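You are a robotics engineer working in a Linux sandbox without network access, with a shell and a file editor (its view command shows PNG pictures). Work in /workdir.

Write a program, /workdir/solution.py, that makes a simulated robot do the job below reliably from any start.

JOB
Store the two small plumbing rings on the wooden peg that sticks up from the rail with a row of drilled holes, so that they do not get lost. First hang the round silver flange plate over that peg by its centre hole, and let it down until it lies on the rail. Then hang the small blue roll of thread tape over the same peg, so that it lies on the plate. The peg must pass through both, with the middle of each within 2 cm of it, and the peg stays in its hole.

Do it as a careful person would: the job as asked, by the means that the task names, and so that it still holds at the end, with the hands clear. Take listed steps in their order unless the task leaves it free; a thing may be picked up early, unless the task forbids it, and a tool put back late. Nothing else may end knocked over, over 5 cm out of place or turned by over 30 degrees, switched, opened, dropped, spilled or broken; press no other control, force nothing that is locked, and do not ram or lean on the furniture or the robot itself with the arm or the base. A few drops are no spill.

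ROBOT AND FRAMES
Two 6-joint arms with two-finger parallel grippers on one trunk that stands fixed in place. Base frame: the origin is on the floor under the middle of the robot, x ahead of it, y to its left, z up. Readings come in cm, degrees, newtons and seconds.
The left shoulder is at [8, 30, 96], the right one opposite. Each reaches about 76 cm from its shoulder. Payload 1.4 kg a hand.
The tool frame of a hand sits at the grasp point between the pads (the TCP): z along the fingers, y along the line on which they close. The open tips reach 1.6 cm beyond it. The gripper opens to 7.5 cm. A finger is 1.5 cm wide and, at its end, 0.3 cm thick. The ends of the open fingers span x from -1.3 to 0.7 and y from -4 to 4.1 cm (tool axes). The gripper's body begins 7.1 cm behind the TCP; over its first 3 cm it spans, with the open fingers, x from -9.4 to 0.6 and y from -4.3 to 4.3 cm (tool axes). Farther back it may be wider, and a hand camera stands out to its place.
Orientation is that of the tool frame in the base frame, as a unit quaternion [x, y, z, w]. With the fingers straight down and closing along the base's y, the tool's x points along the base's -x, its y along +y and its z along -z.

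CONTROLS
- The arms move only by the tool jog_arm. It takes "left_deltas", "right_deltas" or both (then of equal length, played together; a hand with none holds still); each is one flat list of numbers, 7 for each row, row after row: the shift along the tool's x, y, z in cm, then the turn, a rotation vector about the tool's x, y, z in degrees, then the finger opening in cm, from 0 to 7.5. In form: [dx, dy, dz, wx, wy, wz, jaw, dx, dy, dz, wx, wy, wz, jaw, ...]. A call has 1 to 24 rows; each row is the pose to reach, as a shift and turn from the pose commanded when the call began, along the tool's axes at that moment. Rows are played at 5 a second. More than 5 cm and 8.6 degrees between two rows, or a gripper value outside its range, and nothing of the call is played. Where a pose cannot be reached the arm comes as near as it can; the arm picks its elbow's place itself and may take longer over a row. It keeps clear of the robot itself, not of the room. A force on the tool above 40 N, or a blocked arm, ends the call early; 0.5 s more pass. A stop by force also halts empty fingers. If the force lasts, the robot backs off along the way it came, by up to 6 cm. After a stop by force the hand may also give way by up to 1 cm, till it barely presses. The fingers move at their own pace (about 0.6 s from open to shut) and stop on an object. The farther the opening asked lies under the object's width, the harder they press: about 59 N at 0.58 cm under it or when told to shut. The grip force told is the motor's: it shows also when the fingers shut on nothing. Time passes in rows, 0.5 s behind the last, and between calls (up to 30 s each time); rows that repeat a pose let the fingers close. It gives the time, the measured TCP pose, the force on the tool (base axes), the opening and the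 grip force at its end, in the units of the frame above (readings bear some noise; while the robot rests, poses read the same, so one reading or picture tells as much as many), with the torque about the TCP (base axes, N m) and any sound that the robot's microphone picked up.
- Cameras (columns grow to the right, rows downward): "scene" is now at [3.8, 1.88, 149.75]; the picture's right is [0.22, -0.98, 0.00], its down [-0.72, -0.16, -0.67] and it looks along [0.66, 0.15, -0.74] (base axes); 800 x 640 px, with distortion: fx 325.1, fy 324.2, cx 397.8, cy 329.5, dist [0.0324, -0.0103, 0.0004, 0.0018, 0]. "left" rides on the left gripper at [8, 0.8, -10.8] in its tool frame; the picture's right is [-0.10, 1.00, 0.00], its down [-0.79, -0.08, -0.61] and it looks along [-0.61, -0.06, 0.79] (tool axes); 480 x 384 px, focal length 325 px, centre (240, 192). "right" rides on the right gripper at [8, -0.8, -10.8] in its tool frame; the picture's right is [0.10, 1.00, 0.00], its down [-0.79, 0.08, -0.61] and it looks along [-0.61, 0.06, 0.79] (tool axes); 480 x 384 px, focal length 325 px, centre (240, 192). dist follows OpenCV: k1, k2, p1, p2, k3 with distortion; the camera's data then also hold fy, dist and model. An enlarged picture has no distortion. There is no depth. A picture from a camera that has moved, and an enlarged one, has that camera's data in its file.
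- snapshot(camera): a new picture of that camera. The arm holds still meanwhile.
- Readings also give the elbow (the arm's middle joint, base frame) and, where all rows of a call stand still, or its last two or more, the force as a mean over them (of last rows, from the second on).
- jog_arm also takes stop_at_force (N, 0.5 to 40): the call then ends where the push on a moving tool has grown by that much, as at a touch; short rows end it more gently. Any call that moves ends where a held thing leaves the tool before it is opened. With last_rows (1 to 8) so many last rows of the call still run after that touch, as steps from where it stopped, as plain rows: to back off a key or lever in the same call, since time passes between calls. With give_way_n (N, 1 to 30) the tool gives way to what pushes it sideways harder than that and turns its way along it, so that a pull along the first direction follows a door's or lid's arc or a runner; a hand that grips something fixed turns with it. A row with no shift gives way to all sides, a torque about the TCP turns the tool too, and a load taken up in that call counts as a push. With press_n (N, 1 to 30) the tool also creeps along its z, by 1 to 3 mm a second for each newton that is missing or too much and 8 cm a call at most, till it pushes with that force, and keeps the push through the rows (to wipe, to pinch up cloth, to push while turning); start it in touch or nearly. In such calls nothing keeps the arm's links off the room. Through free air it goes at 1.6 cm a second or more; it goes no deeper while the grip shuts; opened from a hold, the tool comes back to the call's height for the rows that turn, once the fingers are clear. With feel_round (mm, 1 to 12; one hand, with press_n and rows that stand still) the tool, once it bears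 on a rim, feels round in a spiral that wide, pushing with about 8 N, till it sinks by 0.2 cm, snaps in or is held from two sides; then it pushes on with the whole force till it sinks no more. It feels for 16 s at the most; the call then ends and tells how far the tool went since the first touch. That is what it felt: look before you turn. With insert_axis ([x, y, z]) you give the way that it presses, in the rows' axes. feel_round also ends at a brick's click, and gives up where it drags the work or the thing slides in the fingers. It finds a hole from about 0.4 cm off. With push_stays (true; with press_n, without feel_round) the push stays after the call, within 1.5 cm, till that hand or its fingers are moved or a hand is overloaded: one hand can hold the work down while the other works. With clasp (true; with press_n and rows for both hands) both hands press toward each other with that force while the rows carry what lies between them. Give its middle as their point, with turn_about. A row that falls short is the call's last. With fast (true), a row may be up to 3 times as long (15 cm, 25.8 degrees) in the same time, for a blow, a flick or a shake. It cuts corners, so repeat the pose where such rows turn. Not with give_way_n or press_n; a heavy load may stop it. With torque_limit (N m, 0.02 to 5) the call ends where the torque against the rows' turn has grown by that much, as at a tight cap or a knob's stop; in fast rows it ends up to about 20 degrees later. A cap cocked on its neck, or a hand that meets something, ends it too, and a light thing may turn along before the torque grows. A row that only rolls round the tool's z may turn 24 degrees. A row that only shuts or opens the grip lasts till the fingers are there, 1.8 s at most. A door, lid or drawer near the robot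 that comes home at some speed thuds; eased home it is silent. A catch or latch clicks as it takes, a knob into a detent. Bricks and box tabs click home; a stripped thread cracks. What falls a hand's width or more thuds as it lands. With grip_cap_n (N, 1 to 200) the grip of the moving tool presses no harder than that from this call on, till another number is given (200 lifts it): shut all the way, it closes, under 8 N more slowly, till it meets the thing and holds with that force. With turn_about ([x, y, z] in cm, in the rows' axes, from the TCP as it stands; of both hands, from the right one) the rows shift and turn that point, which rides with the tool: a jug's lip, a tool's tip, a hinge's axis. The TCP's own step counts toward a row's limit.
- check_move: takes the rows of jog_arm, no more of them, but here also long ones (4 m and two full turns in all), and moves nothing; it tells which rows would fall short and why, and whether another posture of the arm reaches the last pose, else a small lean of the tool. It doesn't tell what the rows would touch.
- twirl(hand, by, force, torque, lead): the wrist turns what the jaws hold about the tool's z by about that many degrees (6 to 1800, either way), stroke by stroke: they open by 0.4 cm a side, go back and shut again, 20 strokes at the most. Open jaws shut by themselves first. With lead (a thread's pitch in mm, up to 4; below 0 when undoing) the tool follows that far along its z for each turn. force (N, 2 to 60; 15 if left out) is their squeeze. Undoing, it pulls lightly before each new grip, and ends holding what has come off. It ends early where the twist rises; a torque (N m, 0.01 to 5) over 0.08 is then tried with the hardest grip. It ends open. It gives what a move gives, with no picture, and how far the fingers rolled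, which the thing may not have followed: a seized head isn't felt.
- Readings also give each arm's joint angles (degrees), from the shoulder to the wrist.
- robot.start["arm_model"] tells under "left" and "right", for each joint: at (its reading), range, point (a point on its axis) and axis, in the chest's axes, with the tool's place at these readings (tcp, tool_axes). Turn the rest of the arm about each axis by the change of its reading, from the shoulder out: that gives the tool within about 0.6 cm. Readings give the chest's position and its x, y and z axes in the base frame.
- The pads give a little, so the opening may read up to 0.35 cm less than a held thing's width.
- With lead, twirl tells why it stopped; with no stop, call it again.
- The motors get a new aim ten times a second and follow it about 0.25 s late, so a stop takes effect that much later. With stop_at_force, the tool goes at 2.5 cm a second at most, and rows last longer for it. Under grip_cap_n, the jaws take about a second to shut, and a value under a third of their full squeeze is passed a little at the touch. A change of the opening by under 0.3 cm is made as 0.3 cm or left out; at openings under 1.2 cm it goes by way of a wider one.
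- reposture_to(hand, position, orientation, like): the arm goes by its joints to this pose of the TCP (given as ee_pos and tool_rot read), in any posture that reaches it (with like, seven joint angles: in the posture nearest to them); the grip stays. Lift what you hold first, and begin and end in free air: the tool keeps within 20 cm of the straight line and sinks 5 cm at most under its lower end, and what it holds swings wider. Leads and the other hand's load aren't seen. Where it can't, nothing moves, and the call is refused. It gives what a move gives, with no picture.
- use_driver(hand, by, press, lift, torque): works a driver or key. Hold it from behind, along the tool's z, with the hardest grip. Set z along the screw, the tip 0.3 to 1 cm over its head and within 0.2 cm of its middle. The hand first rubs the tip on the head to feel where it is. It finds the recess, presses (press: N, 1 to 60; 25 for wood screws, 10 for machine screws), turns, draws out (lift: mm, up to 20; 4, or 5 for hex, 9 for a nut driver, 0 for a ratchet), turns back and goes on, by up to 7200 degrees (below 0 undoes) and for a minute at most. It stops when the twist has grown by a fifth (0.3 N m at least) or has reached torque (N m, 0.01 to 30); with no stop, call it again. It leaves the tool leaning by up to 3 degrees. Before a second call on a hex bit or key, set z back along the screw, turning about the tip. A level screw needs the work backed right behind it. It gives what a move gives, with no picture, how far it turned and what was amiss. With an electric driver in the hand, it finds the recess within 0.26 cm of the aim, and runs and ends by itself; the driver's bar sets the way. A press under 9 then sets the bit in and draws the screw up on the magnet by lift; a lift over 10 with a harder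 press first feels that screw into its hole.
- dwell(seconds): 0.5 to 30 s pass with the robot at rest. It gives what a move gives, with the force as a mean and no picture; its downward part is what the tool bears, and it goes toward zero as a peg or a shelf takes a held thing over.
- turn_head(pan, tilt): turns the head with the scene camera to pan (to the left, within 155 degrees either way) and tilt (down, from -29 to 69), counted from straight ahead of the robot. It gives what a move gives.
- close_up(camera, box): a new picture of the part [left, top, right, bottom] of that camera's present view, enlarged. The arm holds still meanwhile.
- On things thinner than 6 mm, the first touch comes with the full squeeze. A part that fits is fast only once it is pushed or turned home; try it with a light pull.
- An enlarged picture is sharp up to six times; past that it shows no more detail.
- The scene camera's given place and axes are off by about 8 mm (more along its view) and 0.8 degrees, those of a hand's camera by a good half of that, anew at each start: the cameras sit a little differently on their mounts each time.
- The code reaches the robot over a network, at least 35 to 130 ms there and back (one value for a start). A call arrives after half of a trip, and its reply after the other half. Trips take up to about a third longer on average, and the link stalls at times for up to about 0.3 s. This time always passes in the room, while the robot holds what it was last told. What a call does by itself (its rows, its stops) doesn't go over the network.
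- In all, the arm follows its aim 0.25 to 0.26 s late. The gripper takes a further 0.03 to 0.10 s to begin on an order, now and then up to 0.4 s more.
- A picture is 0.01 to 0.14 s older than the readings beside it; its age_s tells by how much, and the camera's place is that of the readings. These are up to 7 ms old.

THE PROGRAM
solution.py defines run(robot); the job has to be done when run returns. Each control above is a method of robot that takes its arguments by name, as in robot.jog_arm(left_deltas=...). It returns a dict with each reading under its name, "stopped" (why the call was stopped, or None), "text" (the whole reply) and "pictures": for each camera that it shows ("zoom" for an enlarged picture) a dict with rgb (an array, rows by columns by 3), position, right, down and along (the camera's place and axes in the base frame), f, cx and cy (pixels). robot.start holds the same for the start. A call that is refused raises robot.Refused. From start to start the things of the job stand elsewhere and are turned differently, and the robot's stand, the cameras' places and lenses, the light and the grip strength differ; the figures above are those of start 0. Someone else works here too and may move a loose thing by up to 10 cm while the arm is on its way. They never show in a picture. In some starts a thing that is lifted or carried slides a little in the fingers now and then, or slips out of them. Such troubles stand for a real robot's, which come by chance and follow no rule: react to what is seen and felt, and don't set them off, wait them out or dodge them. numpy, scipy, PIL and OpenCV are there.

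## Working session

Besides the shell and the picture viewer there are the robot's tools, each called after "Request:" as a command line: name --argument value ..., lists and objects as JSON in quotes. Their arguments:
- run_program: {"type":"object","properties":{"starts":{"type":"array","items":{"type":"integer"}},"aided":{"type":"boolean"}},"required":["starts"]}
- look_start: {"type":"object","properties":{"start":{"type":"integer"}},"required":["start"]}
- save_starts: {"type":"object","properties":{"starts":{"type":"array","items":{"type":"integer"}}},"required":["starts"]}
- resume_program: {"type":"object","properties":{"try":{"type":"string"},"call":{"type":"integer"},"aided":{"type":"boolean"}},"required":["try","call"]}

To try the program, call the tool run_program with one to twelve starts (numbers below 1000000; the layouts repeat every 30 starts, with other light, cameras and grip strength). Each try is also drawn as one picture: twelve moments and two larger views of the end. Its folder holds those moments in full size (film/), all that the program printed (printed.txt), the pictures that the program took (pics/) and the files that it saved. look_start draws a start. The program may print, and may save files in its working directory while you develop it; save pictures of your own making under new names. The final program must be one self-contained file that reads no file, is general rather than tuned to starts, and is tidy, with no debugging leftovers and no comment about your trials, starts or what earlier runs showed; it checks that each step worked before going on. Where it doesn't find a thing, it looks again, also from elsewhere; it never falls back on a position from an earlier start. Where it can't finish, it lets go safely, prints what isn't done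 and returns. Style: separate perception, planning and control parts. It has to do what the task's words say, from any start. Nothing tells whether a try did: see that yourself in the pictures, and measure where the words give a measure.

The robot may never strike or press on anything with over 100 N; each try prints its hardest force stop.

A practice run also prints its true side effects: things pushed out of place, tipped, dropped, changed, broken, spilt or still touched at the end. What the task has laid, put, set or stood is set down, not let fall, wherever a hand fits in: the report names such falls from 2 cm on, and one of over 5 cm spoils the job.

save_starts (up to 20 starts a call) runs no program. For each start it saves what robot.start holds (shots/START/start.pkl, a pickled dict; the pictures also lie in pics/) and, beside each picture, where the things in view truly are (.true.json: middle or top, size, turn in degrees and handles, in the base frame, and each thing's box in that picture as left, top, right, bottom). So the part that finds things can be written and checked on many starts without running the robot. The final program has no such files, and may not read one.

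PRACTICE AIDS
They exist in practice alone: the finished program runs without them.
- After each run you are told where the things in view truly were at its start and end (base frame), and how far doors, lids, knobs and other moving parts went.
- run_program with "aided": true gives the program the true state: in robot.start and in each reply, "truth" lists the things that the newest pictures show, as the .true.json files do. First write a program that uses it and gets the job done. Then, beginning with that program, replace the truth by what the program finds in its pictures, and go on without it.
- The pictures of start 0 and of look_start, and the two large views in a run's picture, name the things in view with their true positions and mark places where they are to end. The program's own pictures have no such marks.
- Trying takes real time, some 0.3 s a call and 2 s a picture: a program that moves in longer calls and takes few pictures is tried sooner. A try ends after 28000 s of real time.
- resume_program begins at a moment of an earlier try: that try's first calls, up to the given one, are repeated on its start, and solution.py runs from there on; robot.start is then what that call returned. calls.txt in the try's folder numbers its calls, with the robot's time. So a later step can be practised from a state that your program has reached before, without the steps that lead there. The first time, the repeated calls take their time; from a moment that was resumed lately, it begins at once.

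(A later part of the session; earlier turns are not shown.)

```bash
cd /workdir; cat runs/015_start32/dbg.txt | sed 's/  */ /g'
```

```text
[-0.29 0.16 2.02] [0.48 0.32 0. ] [70.23 23.35 93.29] [array([60.26, 5.01, 89.54]), array([57.85, 20.91, 89.92])]
TRIAL 5 0.2 0
 see 0.79 [-2.4 0.4 3.1] [45.96 0.39]
 see 0.75 [-0.19 0.09 3.93] [47.67 0.44]
 see 0.69 [-0.01 -0.11 2.53] [45.85 -0.03]
 see 0.73 [-0.11 -0.11 1.44] [45.41 -0.05]
 see 0.67 [ 0.02 -0.07 0.37] [46.02 -0.07]
 down 0.67 [ 0.08 -0.08 0.26] 0.0 [46.24 -0.11] 7.5 0.0 [59.74 5.09 91.8 ] ([60.0, 5.0, 90.5], 0)
 shut 0.68 [0.31 0. 0.23] 0.2 [46.75 -0.04] 6.04 3.1 [59.83 4.97 91.8 ] ([60.0, 5.0, 90.5], 0)
 up 0.74 [0.18 0. 0.25] 0.9 [45.2 -0.12] 6.04 3.1 [59.6 5.14 93.92] ([59.7, 5.1, 92.5], 1)
 shook 0.79 [0.21 0.01 0.25] 0.7 [45.39 -0.28] 6.04 2.3 [59.61 4.96 94.18] ([59.7, 4.8, 92.8], 1)
TRIAL 10 0.2 0
 see 0.76 [-2.25 0.05 4.08] [46.58 0.08]
 see 0.75 [-0.44 -0.07 3.45] [46.16 -0.02]
 see 0.69 [-0.22 -0.06 2.38] [45.37 -0.05]
 see 0.71 [ 0.24 -0.05 1.97] [46.24 0.05]
 see 0.68 [-0.07 -0.04 0.6 ] [45.66 -0.05]
 see 0.7 [-0.01 -0.03 0.55] [45.85 -0. ]
 down 0.67 [ 0.06 -0.01 0.24] 0.1 [46.25 0.07] 7.49 0.1 [59.88 5.02 91.82] ([60.2, 4.8, 90.5], 0)
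 shut 0.67 [0.37 0.01 0.5 ] 0.1 [47.68 0.02] 5.7 7.6 [60.26 4.92 92.03] ([60.3, 4.8, 90.5], 0)
 up 0.72 [0.09 0.02 0.83] 0.2 [46.55 0.08] 4.96 0.1 [59.92 4.87 92.46] ([60.3, 4.8, 90.5], 0)
TRIAL 3 0.2 0
 see 0.76 [-2.32 -0.01 3.98] [46.04 0.05]
 see 0.74 [-0.31 -0. 3.68] [47.18 -0. ]
 see 0.69 [0.07 0.11 2.51] [45.78 0.15]
 see 0.72 [-0.11 0.09 1.28] [45.3 -0.04]
 see 0.71 [0.08 0.1 0.55] [45.95 0.12]
 down 0.68 [0.06 0.1 0.24] 0.1 [46.02 0.29] 7.45 0.0 [59.98 4.84 91.78] ([60.3, 4.8, 90.5], 0)
 shut 0.7 [0.37 0. 0.22] 0.3 [47.19 0.24] 6.0 1.5 [60.21 4.72 91.8 ] ([60.4, 4.9, 90.5], 0)
 up 0.77 [0.34 0.03 1.03] 0.2 [46.27 0.36] 4.41 0.1 [60.07 4.83 92.72] ([60.2, 4.9, 90.5], 0)
TRIAL 20 0.2 0
 see 0.79 [-2.3 -0.19 3.64] [45.72 -0.23]
 see 0.73 [-0.15 -0.06 3.55] [46.73 0.04]
 see 0.73 [-0.04 -0.05 2.91] [46.29 -0.29]
 see 0.71 [ 0.14 -0.02 1.58] [46.05 -0.2 ]
 see 0.66 [-0.04 0.14 0.26] [45.73 0.17]
 down 0.66 [-0.05 0.14 0.26] 0.1 [45.84 0.15] 7.5 0.1 [59.89 5.08 91.75] ([60.2, 4.9, 90.5], 0)
 shut 0.75 [ 1.35 -0.1 1.07] 0.3 [49.57 0.14] 0.0 20.5 [61.08 4.72 92.66] ([60.4, 5.1, 90.5], 0)
 up 0.23 [ 1.8 -0.35 0.75] 3.8 [48.67 0.2 ] 0.0 20.8 [61.02 4.79 95.51] ([60.4, 5.1, 90.5], 0)
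TRIAL 5 1 0
 see 0.79 [-2.76 -0.17 3.73] [44.92 0.08]
 see 0.72 [ 0.13 -0.15 3.64] [47.14 0.2 ]
 see 0.69 [-0.15 -0.18 2.53] [45.87 0.05]
 see 0.69 [ 0.06 -0.04 1.75] [45.97 -0.07]
 see 0.65 [-0.02 0.06 0.27] [46.04 -0.06]
 down 0.66 [-0.02 0.07 0.25] 0.1 [46.55 0.01] 7.49 0.1 [60.11 5.38 91.74] ([60.4, 5.1, 90.5], 0)
 shut 0.64 [0.48 0.01 0.5 ] 0.3 [48.65 0.27] 5.68 3.5 [60.72 5.14 91.98] ([60.7, 5.2, 90.5], 0)
 up 0.71 [0.32 0.01 0.99] 0.1 [46.35 0.23] 3.42 0.2 [60.22 5.47 92.64] ([60.3, 5.4, 90.4], 0)
```

```bash
cd /workdir && ls && wc -l src/*.py && cat src/p0_head.py src/p1_geometry.py src/p2_shapes.py
```

```text
__pycache__
build.py
dev.py
devfit.py
devrun.py
lib.py
list.py
m1.py
mont.py
pics
runs
sheet.py
shots
sol.py
solution.py
src
start0
t1.py
t10.py
t11.py
t12.py
t13.py
t2.py
t3.py
t4.py
t5.py
t6.py
t7.py
t8.py
t9.py
    4 src/p0_head.py
   59 src/p1_geometry.py
  115 src/p2_shapes.py
  186 src/p3_fit.py
  122 src/p4_find.py
  107 src/p5_plan.py
  157 src/p6_arm.py
   85 src/p7_job.py
  835 total
import cv2
import numpy as np
from scipy.spatial.transform import Rotation
from scipy.stats import qmc
# --------------------------------------------------------------------------
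# Geometry
# --------------------------------------------------------------------------

UP = np.array([0.0, 0.0, 1.0])


def unit(vectors):
    return vectors / np.maximum(np.linalg.norm(vectors, axis=-1, keepdims=True), 1e-9)


def turn(rotation_vector):
    """Rotation matrix of a rotation vector given in degrees."""
    return Rotation.from_rotvec(rotation_vector, degrees=True).as_matrix()


def turn_vector(matrix):
    return Rotation.from_matrix(matrix).as_rotvec(degrees=True)


def turn_onto(source, target):
    """The smallest rotation that takes one unit vector onto another."""
    axis = np.cross(source, target)
    return turn(unit(axis) * np.degrees(np.arctan2(np.linalg.norm(axis), source @ target)))


class Pose:
    """A frame: its origin, and its axes as the columns of a matrix."""

    def __init__(self, origin, axes=None):
        self.origin = np.array(origin, float)
        self.axes = np.eye(3) if axes is None else np.array(axes, float)

    def __matmul__(self, other):
        return Pose(self.place(other.origin), self.axes @ other.axes)

    def place(self, points):
        return np.asarray(points) @ self.axes.T + self.origin

    def local(self, points):
        return (np.asarray(points) - self.origin) @ self.axes

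    def inverse(self):
        return Pose(self.local(np.zeros(3)), self.axes.T)

    def shifted(self, shift):
        return Pose(self.origin + shift, self.axes)

    def moved(self, step):
        """The frame after a shift (cm) and a turn about its origin (degrees)."""
        return Pose(self.origin + step[:3], turn(step[3:]) @ self.axes)

    def step_to(self, other):
        return np.r_[other.origin - self.origin, turn_vector(other.axes @ self.axes.T)]

    @property
    def lean(self):
        """Angle between the frame's z axis and the vertical."""
        return np.degrees(np.arccos(np.clip(self.axes[2, 2], -1, 1)))
# --------------------------------------------------------------------------
# Perception: shapes, each of which tells the edges that it shows to an eye
# --------------------------------------------------------------------------

def line_edge(start, end, spacing):
    start, end = np.array(start, float), np.array(end, float)
    count = max(2, round(np.linalg.norm(end - start) / spacing))
    shares = (np.arange(count)[:, None] + 0.5) / count
    return start + shares * (end - start), np.tile(unit(end - start), (count, 1))


def circle_edge(centre, radius, count):
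    angles = np.arange(count) * 2 * np.pi / count
    outward = np.column_stack([np.cos(angles), np.sin(angles), np.zeros(count)])
    return np.asarray(centre) + radius * outward, np.cross(UP, outward)


class Turned:
    """A convex body of revolution, given by (radius, height, sharp) corners from the bottom up."""

    def __init__(self, corners, spacing):
        self.corners = np.array([corner[:2] for corner in corners], float)
        self.sharp = [corner[2] for corner in corners]
        self.spacing = spacing
        self.radius, self.height = self.corners.max(axis=0)
        self.normals = unit(np.diff(self.corners, axis=0)[:, ::-1] * [1, -1])

    def edges(self, eye):
        return self._circles(eye) + self._flanks(eye)

    def _circles(self, eye):
        found = []
        for index, (radius, height) in enumerate(self.corners):
            count = max(20, round(2 * np.pi * radius / self.spacing))
            points, tangents = circle_edge(height * UP, radius, count)
            sight = unit(eye - points)
            sight = np.column_stack([np.sum(sight * np.cross(tangents, UP), axis=1), sight[:, 2]])
            facing = sight @ self.normals[max(index - 1, 0):index + 1].T > 0
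            shown = facing.any(axis=1) & (self.sharp[index] | ~facing.all(axis=1))
            found.append((points, tangents, shown))
        return found

    def _flanks(self, eye):
        found = []
        for low, high, normal in zip(self.corners, self.corners[1:], self.normals):
            if normal[0] < 0.05:
                continue
            cosine = (normal @ low - normal[1] * eye[2]) / (normal[0] * np.hypot(*eye[:2]) + 1e-9)
            for side in (-1, 1):
                angle = np.arctan2(eye[1], eye[0]) + side * np.arccos(np.clip(cosine, -1, 1))
                ends = [(r * np.cos(angle), r * np.sin(angle), z) for r, z in (low, high)]
                points, tangents = line_edge(*ends, self.spacing / 2)
                found.append((points, tangents, np.full(len(points), abs(cosine) < 1)))
        return found

    def corner_points(self):
        return np.vstack([circle_edge(z * UP, r, 16)[0] for r, z in self.corners])


class Rail:
    """The drilled rail, about the middle of its top, with its length along y."""

    HALF_WIDTH, HALF_LENGTH, HEIGHT = 2.5, 10.98, 3.33
    HOLES, HOLE_RADIUS = (-7.5, -2.5, 2.5, 7.5), 0.52

    def __init__(self, peg_hole=None):
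        self.peg_hole = peg_hole
        self.low = np.array([-self.HALF_WIDTH, -self.HALF_LENGTH, -self.HEIGHT])
        self.high = np.array([self.HALF_WIDTH, self.HALF_LENGTH, 0.0])

    @property
    def peg_foot(self):
        return np.array([0.0, self.peg_hole, 0.0])

    def edges(self, eye):
        found = []
        for axis in range(3):
            others = [k for k in range(3) if k != axis]
            for sides in ((0, 0), (0, 1), (1, 0), (1, 1)):
                start, end, shown = self.low.copy(), self.high.copy(), False
                for k, side in zip(others, sides):
                    start[k] = end[k] = (self.low, self.high)[side][k]
                    shown |= eye[k] > self.high[k] if side else eye[k] < self.low[k]
                points, tangents = line_edge(start, end, 0.4 if axis == 1 else 0.25)
                found.append((points, tangents, np.full(len(points), shown)))
        for hole in self.HOLES:
            points, tangents = circle_edge([0, hole, 0], self.HOLE_RADIUS, 24)
            found.append((points, tangents, np.full(len(points), hole != self.peg_hole)))
        if self.peg_hole is not None:
            found += [(points + self.peg_foot, *rest) for points, *rest in PEG.edges(eye - self.peg_foot)]
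        return found

    def corner_points(self):
        return np.array(np.meshgrid(*zip(self.low, self.high))).reshape(3, -1).T


class Fingers:
    """The outline that the two fingers show to the hand's camera, in the tool's frame."""

    OUTLINE = np.array([(0.59, 2.06, -4.32), (0.60, 0.73, -1.17), (0.65, 0.22, 1.48), (0.50, 0.01, 1.60),
                        (-0.51, 0.00, 1.58), (-1.78, 0.00, 0.19), (-4.48, 0.17, -2.87)])

    def __init__(self, opening):
        self.outlines = [(self.OUTLINE + [0, opening / 2, 0]) * [1, side, 1] for side in (-1, 1)]

    def edges(self, eye):
        lines = [line_edge(a, b, 0.15) for outline in self.outlines for a, b in zip(outline, outline[1:])]
        return [(points, tangents, np.ones(len(points), bool)) for points, tangents in lines]


FLANGE = Turned([(0.86, 0, True), (3.08, 0, True), (2.895, 0.515, True), (2.06, 0.74, False),
                 (1.2, 0.86, False), (0.865, 0.835, True)], 0.2)
TAPE = Turned([(1.08, 0, True), (1.23, 0, True), (2.69, 0, True), (2.69, 1.5, True),
               (1.23, 1.5, True), (1.08, 1.5, True)], 0.2)
PEG = Turned([(0.48, 0, True), (0.48, 2.7, True), (0.395, 2.82, True), (0, 2.82, False)], 0.2)
```

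```bash
cd /workdir && cat src/p3_fit.py src/p4_find.py
```

```text
# --------------------------------------------------------------------------
# Perception: finding a shape in a picture by its edges
# --------------------------------------------------------------------------

class View:
    """An undistorted picture and the pose of its camera (x right, y down, z ahead)."""

    WEAK_EDGE = 0.02

    def __init__(self, picture, camera):
        self.rgb, self.camera = picture["rgb"], camera
        self.focal = picture["f"]
        self.centre = np.array([picture["cx"], picture["cy"]], float) - 0.5
        self.size = np.array(self.rgb.shape[1::-1])
        self.free = np.ones(self.rgb.shape[:2], np.uint8)
        self.gradient = self._gradient(self.rgb.astype(np.float32), 1.0)

    @staticmethod
    def _gradient(image, blur):
        image = cv2.GaussianBlur(image, (0, 0), blur)
        level = cv2.GaussianBlur(image.mean(axis=2), (0, 0), 3 * blur)[..., None] + 40
        return [cv2.Sobel(image, cv2.CV_32F, *order, scale=1 / 8) / level for order in ((1, 0), (0, 1))]

    def project(self, points):
        local = self.camera.local(points)
        return self.centre + self.focal * local[..., :2] / np.maximum(local[..., 2:], 0.1)

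    def ray(self, pixels):
        """Directions through pixels, scaled to a depth of one."""
        flat = (np.asarray(pixels) - self.centre) / self.focal
        return np.concatenate([flat, np.ones_like(flat[..., :1])], axis=-1) @ self.camera.axes.T

    def depth(self, points):
        return self.camera.local(points)[..., 2]

    def from_above(self, middle, half_size, pixels_per_cm):
        """The picture as the same camera would take it looking straight down, round a point."""
        camera = Pose(self.camera.origin, [[0, -1, 0], [-1, 0, 0], [0, 0, -1]])
        offset, size = camera.local(middle), (2 * pixels_per_cm * np.array(half_size[::-1])).astype(int)
        cx, cy = size / 2 - pixels_per_cm * offset[:2]
        picture = {"rgb": np.zeros((size[1], size[0], 3), np.uint8), "f": pixels_per_cm * offset[2], "cx": cx, "cy": cy}
        cells = np.dstack(np.meshgrid(np.arange(size[0]), np.arange(size[1])))
        source = self.project(camera.origin + 100 * View(picture, camera).ray(cells)).astype(np.float32)
        picture["rgb"] = cv2.remap(self.rgb, source, None, cv2.INTER_LINEAR, borderMode=cv2.BORDER_REPLICATE)
        view = View(picture, camera)
        view.free = cv2.remap(self.free, source, None, cv2.INTER_NEAREST)
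        return view

    def colours(self, points):
        columns, rows = np.clip(self.project(points), 0, self.size - 1).round().astype(int).T
        return self.rgb[rows, columns].astype(float)

    def cover(self, points, margin=3):
        """Leave out the part of the picture that the hull of these points hides."""
        hull = cv2.convexHull(np.clip(self.project(points), -5000, 5000).round().astype(np.int32))
        cv2.fillConvexPoly(self.free, hull, 0)
        cv2.polylines(self.free, [hull], True, 0, 2 * margin)

    def shows(self, pixels):
        inside = np.all((pixels >= 2) & (pixels <= self.size - 3), axis=1)
        columns, rows = np.clip(pixels, 0, self.size - 1).round().astype(int).T
        return inside & (self.free[rows, columns] > 0)

    def trace(self, shape, pose):
        """The shape's edge points, with their pixels and their normals in the picture."""
        parts = shape.edges(pose.local(self.camera.origin))
        points, tangents, shown = (np.concatenate(column) for column in zip(*parts))
        points, tangents = pose.place(points[shown]), tangents[shown] @ pose.axes.T
        pixels = self.project(points)
        normals = unit(self.project(points + 0.01 * tangents) - pixels)[:, ::-1] * [1, -1]
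        return points, pixels, normals

    def edges_across(self, pixels, normals, reach):
        """Offsets and strengths (0 to 1) of the edges that lie across each normal."""
        steps = np.arange(-reach - 1, reach + 2, dtype=float)
        grid = (pixels[:, None] + steps[:, None] * normals[:, None]).astype(np.float32)
        gx, gy = (cv2.remap(g, grid, None, cv2.INTER_LINEAR) for g in self.gradient)
        nx, ny = normals[:, 0, None, None], normals[:, 1, None, None]
        across = np.linalg.norm(gx * nx + gy * ny, axis=2)
        along = np.linalg.norm(gy * nx - gx * ny, axis=2)[:, 1:-1]
        before, here, after = across[:, :-2], across[:, 1:-1], across[:, 2:]
        peak = (here >= before) & (here > after)
        offsets = steps[1:-1] + peak * 0.5 * (after - before) / np.maximum(2 * here - before - after, 1e-9)
        strength = np.maximum(here - along, 0) ** 2 * peak
        return offsets, strength / (strength + self.WEAK_EDGE ** 2)

    def direction_field(self, shrink):
        """A small picture of the edges, as doubled-angle vectors of saturated length."""
        small = cv2.resize(self.rgb.astype(np.float32), None, fx=1 / shrink, fy=1 / shrink,
                           interpolation=cv2.INTER_AREA)
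        gx, gy = self._gradient(small, 0.7)
        field = np.dstack([np.sum(gx * gx - gy * gy, axis=2), np.sum(2 * gx * gy, axis=2)])
        field /= np.linalg.norm(field, axis=2, keepdims=True) + (3 * self.WEAK_EDGE) ** 2
        field *= cv2.resize(self.free, field.shape[1::-1], interpolation=cv2.INTER_NEAREST)[..., None]
        return cv2.GaussianBlur(field, (0, 0), 0.7)


class Fit:
    """A pose of a shape, and the share of its edges that the pictures bear out."""

    def __init__(self, pose, support, points):
        self.pose, self.support, self.points = pose, support, points

    def merit(self):
        return self.support * self.points / (self.points + 40)


def refine(shape, view, pose, expected, spread, blurs=(3, 2, 1.5, 1, 1)):
    """Pull a pose onto the picture's edges; `spread` is how far it may lie from `expected`."""
    stiffness = np.diag(1.0 / np.asarray(spread, float) ** 2)
    for blur in blurs:
        points, pixels, normals = view.trace(shape, pose)
        seen = view.shows(pixels) & (view.depth(points) > 3)
        if seen.sum() < 12:
            return Fit(pose, 0.0, 0)
        points, pixels, normals = points[seen], pixels[seen], normals[seen]
        pull = np.column_stack([normals * view.focal, -np.sum(normals * (pixels - view.centre), axis=1)])
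        pull = (pull / view.depth(points)[:, None]) @ view.camera.axes.T
        slopes = np.hstack([pull, np.radians(np.cross(points - pose.origin, pull))])
        offsets, strengths = view.edges_across(pixels, normals, int(3 * blur) + 1)
        step, away = np.zeros(6), expected.step_to(pose)
        for _ in range(5):
            match = strengths * np.exp(-0.5 * ((offsets - (slopes @ step)[:, None]) / blur) ** 2)
            mass = match.sum(axis=1)
            target = np.sum(match * offsets, axis=1) / (mass + 1e-9)
            weighted = slopes.T * (mass / (mass + 0.3) / (2 * blur) ** 2)
            step = np.linalg.solve(weighted @ slopes + stiffness, weighted @ target - stiffness @ away)
        pose = pose.moved(step)
    return Fit(pose, match.max(axis=1).mean(), len(points))


def sweep(shape, view, guesses, reach, shrink):
    """Slide each guess across the picture by up to `reach` cm; give the placings, best first."""
    field = view.direction_field(shrink)
    placings = []
    for guess in guesses:
        _, pixels, normals = view.trace(shape, guess)
        depth, anchor = view.depth(guess.origin), view.project(guess.origin)
        span = int(np.ceil(reach * view.focal / depth / shrink))
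        cells = ((pixels + 0.5) / shrink - 0.5).round().astype(int)
        useful = np.all((cells > -span) & (cells < view.size / shrink + span), axis=1)
        if useful.sum() < 12:
            continue
        cells, normals = cells[useful], normals[useful]
        doubled = np.column_stack([normals[:, 0] ** 2 - normals[:, 1] ** 2, 2 * normals.prod(axis=1)])
        low, high = cells.min(axis=0), cells.max(axis=0) + 1
        stencil = np.zeros((*(high - low)[::-1], 2), np.float32)
        rarity = 1.3 - doubled @ doubled.mean(axis=0)
        stencil[cells[:, 1] - low[1], cells[:, 0] - low[0]] = doubled * rarity[:, None]
        window = cv2.warpAffine(field, np.float32([[1, 0, span - low[0]], [0, 1, span - low[1]]]),
                                tuple(int(n) for n in high - low + 2 * span), flags=cv2.INTER_NEAREST)
        scores = cv2.matchTemplate(window, stencil, cv2.TM_CCORR) / np.linalg.norm(stencil, axis=2).sum()
        for _ in range(2):
            _, score, _, best = cv2.minMaxLoc(scores)
            cv2.circle(scores, best, 4, -1, -1)
            pixel = anchor + (np.array(best) - span) * shrink
            placings.append((score, Pose(view.camera.origin + depth * view.ray(pixel), guess.axes)))
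    return [pose for _, pose in sorted(placings, key=lambda placing: -placing[0])]


def distinct(view, poses, apart, count):
    """The first poses of a list, but no more than three on the same spot of the picture."""
    chosen, pixels = [], []
    for pose in poses:
        pixel = view.project(pose.origin)
        if sum(np.linalg.norm(other - pixel) < apart for other in pixels) < 3:
            chosen.append(pose)
            pixels.append(pixel)
            if len(chosen) == count:
                break
    return chosen


def locate(shape, view, expected, spread, grain=0.14, guesses=100, finalists=10):
    """The best fit of a shape within about twice `spread` (3 shifts, 3 turns) of where it is expected."""
    spread = np.asarray(spread, float)
    sight = unit(expected.origin - view.camera.origin)
    samples = 4 * qmc.Halton(4, scramble=False).random(guesses + 1)[1:] - 2
    poses = [expected.moved(np.r_[sight * np.linalg.norm(sight * spread[:3]) * sample[0], sample[1:] * spread[3:]])
             for sample in samples]
    shrink = max(1, round(grain * view.focal / max(view.depth(expected.origin), 5)))
    starts = distinct(view, sweep(shape, view, poses, 2.2 * spread[:3].max(), shrink), 3 * shrink, finalists)
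    blurs = np.geomspace(max(shrink, 2), 1, 7)
    best = max((refine(shape, view, start, expected, spread, blurs) for start in [expected] + starts), key=Fit.merit)
    again = [refine(shape, view, best.pose, expected, spread, blurs[skip:]) for skip in (0, 3)]
    return max([best] + again, key=Fit.merit)
# --------------------------------------------------------------------------
# Perception: the things of the job
# --------------------------------------------------------------------------

class Ring:
    """One of the two rings: how it looks, and how it is to be handled."""

    def __init__(self, name, shape, blue, opening, grip_height, grip_force, play):
        self.name, self.shape, self.blue = name, shape, blue
        self.opening, self.grip_height, self.grip_force = opening, grip_height, grip_force
        self.play = play


PLATE = Ring("flange plate", FLANGE, blue=False, opening=7.5, grip_height=0.0, grip_force=5, play=0.15)
ROLL = Ring("roll of tape", TAPE, blue=True, opening=6.9, grip_height=0.45, grip_force=12, play=0.3)

WORK_AREA = (np.array([63.0, 8.0, 90.0]), (20, 36))


def camera_pose(picture):
    axes = np.column_stack([picture["right"], picture["down"], picture["along"]])
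    return Pose(picture["position"], Rotation.from_matrix(axes).as_matrix())


def find_fingers(view, opening):
    """Where the tool's frame lies in a view whose camera pose is given in that frame."""
    fit = locate(Fingers(opening), view, Pose(np.zeros(3)), [0.7, 0.7, 0.8, 0.4, 0.4, 0.4], 0.12, 40, 6)
    return fit.pose if fit.support > 0.75 else None


def looks_blue(view, shape, pose):
    points = np.vstack([circle_edge(z * UP, 0.7 * shape.radius, 24)[0] for z in (0, shape.height)])
    red, _, blue = view.colours(pose.place(points)).T
    return np.mean(blue > 1.5 * red + 10) > 0.45


def is_ring(view, ring, fit):
    return fit.support > 0.5 and fit.points > 50 and looks_blue(view, ring.shape, fit.pose) == ring.blue


def find_ring(view, ring, expected, shift, lean):
    """A ring's pose within some cm and degrees of the expected one, or None."""
    wide = shift > 0.7 or lean > 2.5
    fit = locate(ring.shape, view, expected, [shift] * 3 + [lean, lean, 0.1],
                 guesses=100 if wide else 25, finalists=12 if wide else 4)
    return fit.pose if is_ring(view, ring, fit) else None


def find_rail(view, rail, expected, shift, lean):
    """The rail's pose within some cm and degrees of the expected one, or None."""
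    wide = shift > 0.7
    fit = locate(rail, view, expected, [shift] * 3 + [lean, lean, 2 * lean], 0.16,
                 guesses=150 if wide else 25, finalists=15 if wide else 4)
    return fit.pose if fit.support > 0.55 and fit.points > 100 else None


def open_holes(view, pose):
    """Those of the rail's holes that look dark."""
    def brightness(hole, radius):
        return view.colours(pose.place(circle_edge([0, hole, 0], radius, 12)[0])).mean()
    return [hole for hole in Rail.HOLES if brightness(hole, 0.2) < 0.72 * brightness(hole, 1.3)]


def search_bench(shape, view, middle, half_size, orientations, tile, count):
    """Fits of a shape anywhere round `middle` at about that height, best first."""
    above = view.from_above(middle, half_size, 10)
    xs, ys = (np.linspace(-half, half, 2 * int(np.ceil(2 * half / tile)) + 1)[1::2] for half in half_size)
    guesses = [Pose(middle + [x, y, 0], axes) for x in xs for y in ys for axes in orientations]
    starts = distinct(above, sweep(shape, above, guesses, tile / 2 + 1, 2), 10, count)
    fits = [refine(shape, view, start, start, [3, 3, 2, 1.5, 1.5, 4]) for start in starts]
    return sorted(fits, key=Fit.merit, reverse=True)


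class Head:
    """The scene camera."""

    def __init__(self, robot):
        self.robot = robot
        self.picture = robot.start["pictures"]["scene"]

    def face(self, point, pan_offset=0.0):
        sight = point - self.picture["position"]
        self.robot.turn_head(pan=float(np.degrees(np.arctan2(sight[1], sight[0])) + pan_offset),
                             tilt=float(np.degrees(np.arctan2(-sight[2], np.hypot(*sight[:2])))))
        self.picture = self.robot.snapshot(camera="scene")["pictures"]["scene"]

    def look(self, point, half_width):
        """An enlarged picture of `half_width` cm to either side of a point."""
        whole = View(self.picture, camera_pose(self.picture))
        half = np.minimum(whole.focal * half_width / whole.depth(point) * np.array([1, 0.8]), whole.size / 2)
        middle = np.clip(whole.project(point), half, whole.size - half)
        box = [float(n) for n in np.r_[middle - half, middle + half]]
        picture = self.robot.close_up(camera="scene", box=box)["pictures"]["zoom"]
        return View(picture, camera_pose(picture))

    def find_rail(self, overview):
        """The rail with its peg, and its pose; or None."""
        middle, half_size = WORK_AREA
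        headings = [turn(angle * UP) for angle in range(-90, 90, 3)]
        fits = search_bench(Rail(), overview, middle + Rail.HEIGHT * UP, half_size, headings, 24, 24)
        fits = [fit for fit in fits if fit.support > 0.45 and len(open_holes(overview, fit.pose)) >= 2]
        for fit in fits[:2]:
            view = self.look(fit.pose.origin, 17)
            pose = refine(Rail(), view, fit.pose, fit.pose, [1, 1, 1, 1, 1, 1]).pose
            pegs = [refine(PEG, view, foot, foot, [0.05] * 3 + [1] * 3, (2, 1.5, 1.5))
                    for foot in (pose @ Pose([0, hole, 0]) for hole in Rail.HOLES)]
            best = int(np.argmax([peg.support for peg in pegs]))
            if pegs[best].support > 0.4:
                return Rail(Rail.HOLES[best]), pose
        return None

    def find_ring(self, overview, ring, bench_height):
        """The pose of a ring that lies on the bench or on the rail, or None."""
        middle, half_size = WORK_AREA
        for height in (bench_height, bench_height + Rail.HEIGHT):
            fits = search_bench(ring.shape, overview, np.r_[middle[:2], height], half_size, [np.eye(3)], 12, 48)
            for fit in [fit for fit in fits if is_ring(overview, ring, fit)][:2]:
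                view = self.look(fit.pose.origin, 15)
                close = refine(ring.shape, view, fit.pose, fit.pose, [2, 2, 2, 3, 3, 0.1], (4, 3, 2, 1.5, 1, 1))
                if is_ring(view, ring, close):
                    return close.pose
        return None
```

```bash
cd /workdir && cat src/p5_plan.py src/p6_arm.py src/p7_job.py
```

```text
# --------------------------------------------------------------------------
# Planning
# --------------------------------------------------------------------------

TIP = np.array([0.5, 0.0, 1.6])


def tool_axes(heading, tilt):
    """Fingers tilted from straight down toward a heading, closing along a level line."""
    return turn(heading * UP) @ turn([0, 180 - tilt, 0])


def heading_of(vector):
    return np.degrees(np.arctan2(vector[1], vector[0]))


def tips_at(point, axes):
    """The tool's pose that puts the middle between the fingertips at a point."""
    return Pose(point - axes @ TIP, axes)


def hand_points(opening):
    """Points on the outside of the fingers, the gripper's body and the camera, in the tool's frame."""
    points = []
    for z, far, thickness in ((1.6, -0.5, 0.25), (0.2, -1.8, 0.45), (-1.2, -3.0, 0.75), (-2.9, -4.5, 1.45),
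                              (-4.3, -5.5, 2.05), (-7.1, -9.4, 2.5)):
        points += [(x, side * (opening / 2 + y), z)
                   for x in np.linspace(0.55, far, 3) for y in (0, thickness) for side in (-1, 1)]
    camera = np.array(np.meshgrid(*[(-1.5, 0, 1.5)] * 3)).reshape(3, -1).T - [0, 0, 1]
    return np.vstack([points, camera @ turn([0, -37.5, 0]).T + [8, 0.8, -10.8]])


class Layout:
    """Where the things are, in the frame of the hand that works on them."""

    def __init__(self, rail, rail_pose):
        self.rail, self.rail_pose = rail, rail_pose
        self.rings = {}

    @property
    def peg(self):
        return self.rail_pose @ Pose(self.rail.peg_foot)

    @property
    def bench_height(self):
        return self.peg.origin[2] - Rail.HEIGHT

    def clearance(self, points, but=None):
        """The least distance from points to the rail, the peg and the rings other than `but`."""
        def to_cylinder(shape, pose):
            local = pose.local(points)
            return np.maximum(np.hypot(*local[:, :2].T) - shape.radius, local[:, 2] - shape.height)
        local = self.rail_pose.local(points)
        gaps = [np.maximum(self.rail.low - local, local - self.rail.high).max(axis=1), to_cylinder(PEG, self.peg)]
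        gaps += [to_cylinder(ring.shape, pose) for ring, pose in self.rings.items() if ring is not but]
        return np.min(gaps)


def plan_grasp(hand, layout, ring):
    """The tool's axes for taking a ring by its rim: within reach and clear of the rest; or None."""
    point = layout.rings[ring].origin + ring.grip_height * UP
    radial = heading_of(point - hand.kinematics.shoulder)
    points, options = hand_points(ring.opening), []
    for offset in np.arange(-40, 41, 5):
        for tilt in (46, 49, 42, 37, 31):
            pose = tips_at(point, tool_axes(radial + offset, tilt))
            gap = layout.clearance(pose.place(points), but=ring)
            if gap > 0.1:
                options.append((abs(offset) / 10 + abs(tilt - 46) / 3 + 5 * max(1.3 - gap, 0), pose))
    for _, pose in sorted(options, key=lambda option: option[0]):
        if hand.reaches(pose, 40) and hand.reaches(pose.shifted(2 * UP), 33):
            return pose.axes
    return None


def plan_hanging(hand, layout, least_tilt):
    """Heading and tilt of the tool with which the hand gets well over the peg; or None."""
    point = layout.peg.origin + (PEG.height + 2) * UP
    heading = heading_of(point - hand.kinematics.shoulder)
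    for tilt in np.arange(least_tilt, 64):
        if hand.reaches(tips_at(point, tool_axes(heading, tilt)), 38):
            return heading, tilt
    return None


def plan_carry(hand, layout, goal, load=None):
    """Poses from where the hand is to a goal: up first, but no higher than the things on the way need."""
    start, points = hand.pose, hand_points(hand.reading("opening"))
    if load:
        points = np.vstack([points, load[1].place(load[0].shape.corner_points())])
    for lift in np.arange(2.5, 13):
        raised = start.shifted(lift * UP)
        over = goal.shifted(max(raised.origin[2] - goal.origin[2], 0) * UP)
        way = [raised.moved(raised.step_to(over) * share) for share in np.linspace(0, 1, 25)]
        gaps = [layout.clearance(pose.place(points), but=load and load[0]) for pose in way]
        if min(gaps) > min(2.0, gaps[-1] - 0.1):
            break
    return raised, over, goal


def ahead(axes):
    """The level direction in which a tilted tool points."""
    return unit(axes[:, 2] * [1, 1, 0])


def upright(axes):
    return turn_onto(axes[:, 2], UP) @ axes
# --------------------------------------------------------------------------
# Control: the arm
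# --------------------------------------------------------------------------

class Kinematics:
    """The arm's six moving joints, from the model that the robot tells."""

    ELBOW = 2

    def __init__(self, start, hand):
        model, chest = start["arm_model"][hand], Pose(start["chest position"], np.transpose(start["chest axes"]))
        limits = np.array(model["range"], float)
        self.moving = limits[:, 1] > limits[:, 0]
        self.limits = limits[self.moving]
        self.rest = np.array(model["at"], float)[self.moving]
        self.points = chest.place(np.array(model["point"])[self.moving])
        self.axes = unit(np.array(model["axis"])[self.moving]) @ chest.axes.T
        self.tool = chest @ Pose(model["tcp"], Rotation.from_matrix(np.transpose(model["tool_axes"])).as_matrix())
        self.shoulder = self.points[0]

    def forward(self, angles):
        """The tool's pose, and its step for one degree of each joint."""
        link, lines = Pose(np.zeros(3)), []
        for point, axis, angle in zip(self.points, self.axes, angles - self.rest):
            lines.append((link.place(point), link.axes @ axis))
            rotation = turn(axis * angle)
            link = link @ Pose(point - rotation @ point, rotation)
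        tool = link @ self.tool
        columns = [np.r_[np.radians(np.cross(axis, tool.origin - point)), axis] for point, axis in lines]
        return tool, np.column_stack(columns)

    def solve(self, pose):
        """Joint angles for a pose, or None if it is out of reach."""
        angles = self.rest.copy()
        for _ in range(40):
            tool, jacobian = self.forward(angles)
            step = tool.step_to(pose)
            if np.abs(step).max() < 0.01:
                return angles
            change = np.linalg.solve(jacobian.T @ jacobian + 1e-5 * np.eye(6), jacobian.T @ step)
            angles = np.clip(angles + change / max(1, np.abs(change).max() / 15), *self.limits.T)
            angles[self.ELBOW] = max(angles[self.ELBOW], 18)
        return None

    def reaches(self, pose, bend):
        """Whether the arm gets there with its elbow still bent by that many degrees."""
        angles = self.solve(pose)
        return angles is not None and angles[self.ELBOW] >= bend

    def within_reach(self, pose):
        """The pose, drawn in toward the shoulder as far as is needed."""
        inward = unit((self.shoulder - pose.origin) * [1, 1, 0])
        for distance in np.arange(0, 12, 0.25):
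            if self.reaches(pose.shifted(distance * inward), 26):
                return pose.shifted(distance * inward)
        return pose


class Hand:
    """An arm with its gripper and camera.

    Its poses are the readings, turned by `skew`: the sag of the arm, as told by
    level things that the camera has seen.
    """

    OPEN = 7.5

    def __init__(self, robot, name):
        self.robot, self.name = robot, name
        self.kinematics = Kinematics(robot.start, name)
        self.reply = robot.start
        self.skew = np.eye(3)
        self.home = self.command = self.read_pose
        self.jaw = self.OPEN
        self.mount = self.home.inverse() @ camera_pose(robot.start["pictures"][name])

    def reading(self, what):
        return self.reply[f"{self.name}_{what}"]

    @property
    def read_pose(self):
        return Pose(self.reading("ee_pos"), Rotation.from_quat(self.reading("tool_rot")).as_matrix())

    @property
    def pose(self):
        read = self.read_pose
        return Pose(read.origin, self.skew @ read.axes)

    def as_read(self, pose):
        return Pose(pose.origin, self.skew.T @ pose.axes)

    def reaches(self, pose, bend=36):
        return self.kinematics.reaches(self.as_read(pose), bend)

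    # ---- seeing

    def _picture(self):
        return self.robot.snapshot(camera=self.name)["pictures"][self.name]

    def look(self):
        """A new picture, with the fingers masked out."""
        view = View(self._picture(), self.pose @ self.mount)
        for outline in Fingers(self.reading("opening")).outlines:
            view.cover(self.pose.place(outline), 1)
        return view

    def calibrate(self):
        """Find where the camera truly sits, from the outline of the fingers."""
        fit = find_fingers(View(self._picture(), self.mount), self.reading("opening"))
        if fit:
            self.mount = fit.inverse() @ self.mount
        return fit is not None

    def level_by(self, seen):
        """Correct the skew by a thing that lies level; give its pose after the correction."""
        correction = turn_onto(seen.axes[:, 2], UP)
        if np.linalg.norm(turn_vector(correction @ self.skew)) > 9:
            return seen
        self.skew = correction @ self.skew
        pivot = self.pose.origin
        return Pose(pivot + correction @ (seen.origin - pivot), correction @ seen.axes)

    # ---- moving

    def _play(self, commands, **options):
        while commands:
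            rows = []
            for command in commands[:24]:
                relative = self.command.inverse() @ command
                rows += [*relative.origin, *turn_vector(relative.axes), self.jaw]
            self.reply = self.robot.jog_arm(**{f"{self.name}_deltas": [float(n) for n in rows]}, **options)
            self.command, commands = commands[:24][-1], commands[24:]
            if self.reply["stopped"] or np.linalg.norm(self.command.origin - self.read_pose.origin) > 4:
                self.command = self.read_pose
                return False
        return True

    def _follow(self, commands, pace):
        rows, last = [], self.command
        for command in commands:
            step = last.step_to(command)
            count = int(np.ceil(max(np.linalg.norm(step[:3]) / pace, np.linalg.norm(step[3:]) / 5, 1)))
            rows += [self.kinematics.within_reach(last.moved(step * (k + 1) / count)) for k in range(count)]
            last = command
        return self._play(rows + 2 * rows[-1:])

    def travel(self, *poses, pace=2.0):
        """Go through poses in free air, to within the centimetre or so by which the joints lag."""
        return self._follow([self.as_read(pose) for pose in poses], pace)

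    def nudge(self, pose, pace=0.4):
        """Make a short move, keeping the lag that the joints have now."""
        return self._follow([self.command.moved(self.read_pose.step_to(self.as_read(pose)))], pace)

    def grip(self, opening, force=200):
        self.jaw = opening
        return self._play([self.command] * 6, grip_cap_n=force)
# --------------------------------------------------------------------------
# Control: the job
# --------------------------------------------------------------------------

class Setback(Exception):
    """A step did not work; the hand is to let go safely and look again."""


def flat(vector):
    return vector * [1, 1, 0]


class Job:
    def __init__(self, robot):
        self.head = Head(robot)
        self.hand = Hand(robot, "left")
        self.layout = None
        self.scene_error = None
        self.held = None

    # ---- looking round

    def park(self):
        rest = self.hand.home.shifted(11 * UP)
        if self.layout is None:
            self.hand.travel(rest, pace=3)
        else:
            self.hand.travel(*plan_carry(self.hand, self.layout, rest), pace=3)

    def survey(self):
        """Find the rail and the rings with the scene camera."""
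        self.park()
        overview = self.head.look(WORK_AREA[0], 45)
        found = self.head.find_rail(overview)
        if found is None:
            raise Setback("the rail with the peg is not to be seen")
        layout = Layout(*found)
        for ring in (PLATE, ROLL):
            pose = self.head.find_ring(overview, ring, layout.bench_height)
            if pose is not None:
                layout.rings[ring] = pose
        if self.scene_error is None:
            self.scene_error = self.measure_scene_error(layout)
        layout.rail_pose = Pose(layout.rail_pose.origin - self.scene_error, upright(layout.rail_pose.axes))
        layout.rings = {ring: Pose(pose.origin - self.scene_error, pose.axes if pose.lean > 7 else None)
                        for ring, pose in layout.rings.items()}
        self.layout = layout

    def measure_scene_error(self, layout):
        """By how much the scene camera and the hand disagree about the peg's place."""
        hand, peg = self.hand, layout.peg.origin
        axes = tool_axes(heading_of(peg - hand.kinematics.shoulder), 47)
        hand.travel(tips_at(peg + (PEG.height + 2.5) * UP - 8 * ahead(axes), axes), pace=3)
        seen = find_rail(hand.look(), layout.rail, layout.rail_pose, 1.5, 2.5)
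        if seen is None:
            raise Setback("the hand's camera does not see the rail")
        return peg - hand.level_by(seen).place(layout.rail.peg_foot)

    # ---- taking a ring

    def see_lying(self, ring, shift, lean):
        seen = find_ring(self.hand.look(), ring, self.layout.rings[ring], shift, lean)
        if seen is None:
            raise Setback(f"the {ring.name} is not where it was")
        self.layout.rings[ring] = self.hand.level_by(seen)
        return self.layout.rings[ring].origin

    def straddle(self, ring):
        """Bring the open fingertips down on either side of a ring."""
        hand = self.hand
        axes = plan_grasp(hand, self.layout, ring)
        if axes is None:
            raise Setback(f"there is no way to the {ring.name}")
        hand.jaw = ring.opening
        centre = self.layout.rings[ring].origin
        hand.travel(*plan_carry(hand, self.layout, tips_at(centre + 4.5 * UP - 2.5 * ahead(axes), axes)), pace=3)
        centre = self.see_lying(ring, 1.5, 2)
        for height in (ring.shape.height + 1.7, ring.shape.height + 0.4, ring.grip_height + 0.35):
            for _ in range(3):
                hand.nudge(tips_at(centre + height * UP, axes))
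                centre = self.see_lying(ring, 0.5, 1.2)
                miss = hand.pose.place(TIP) - centre
                if np.linalg.norm(flat(miss)) < 0.2 + 0.1 * height and miss[2] < height + 0.6:
                    break
        return centre, axes
```

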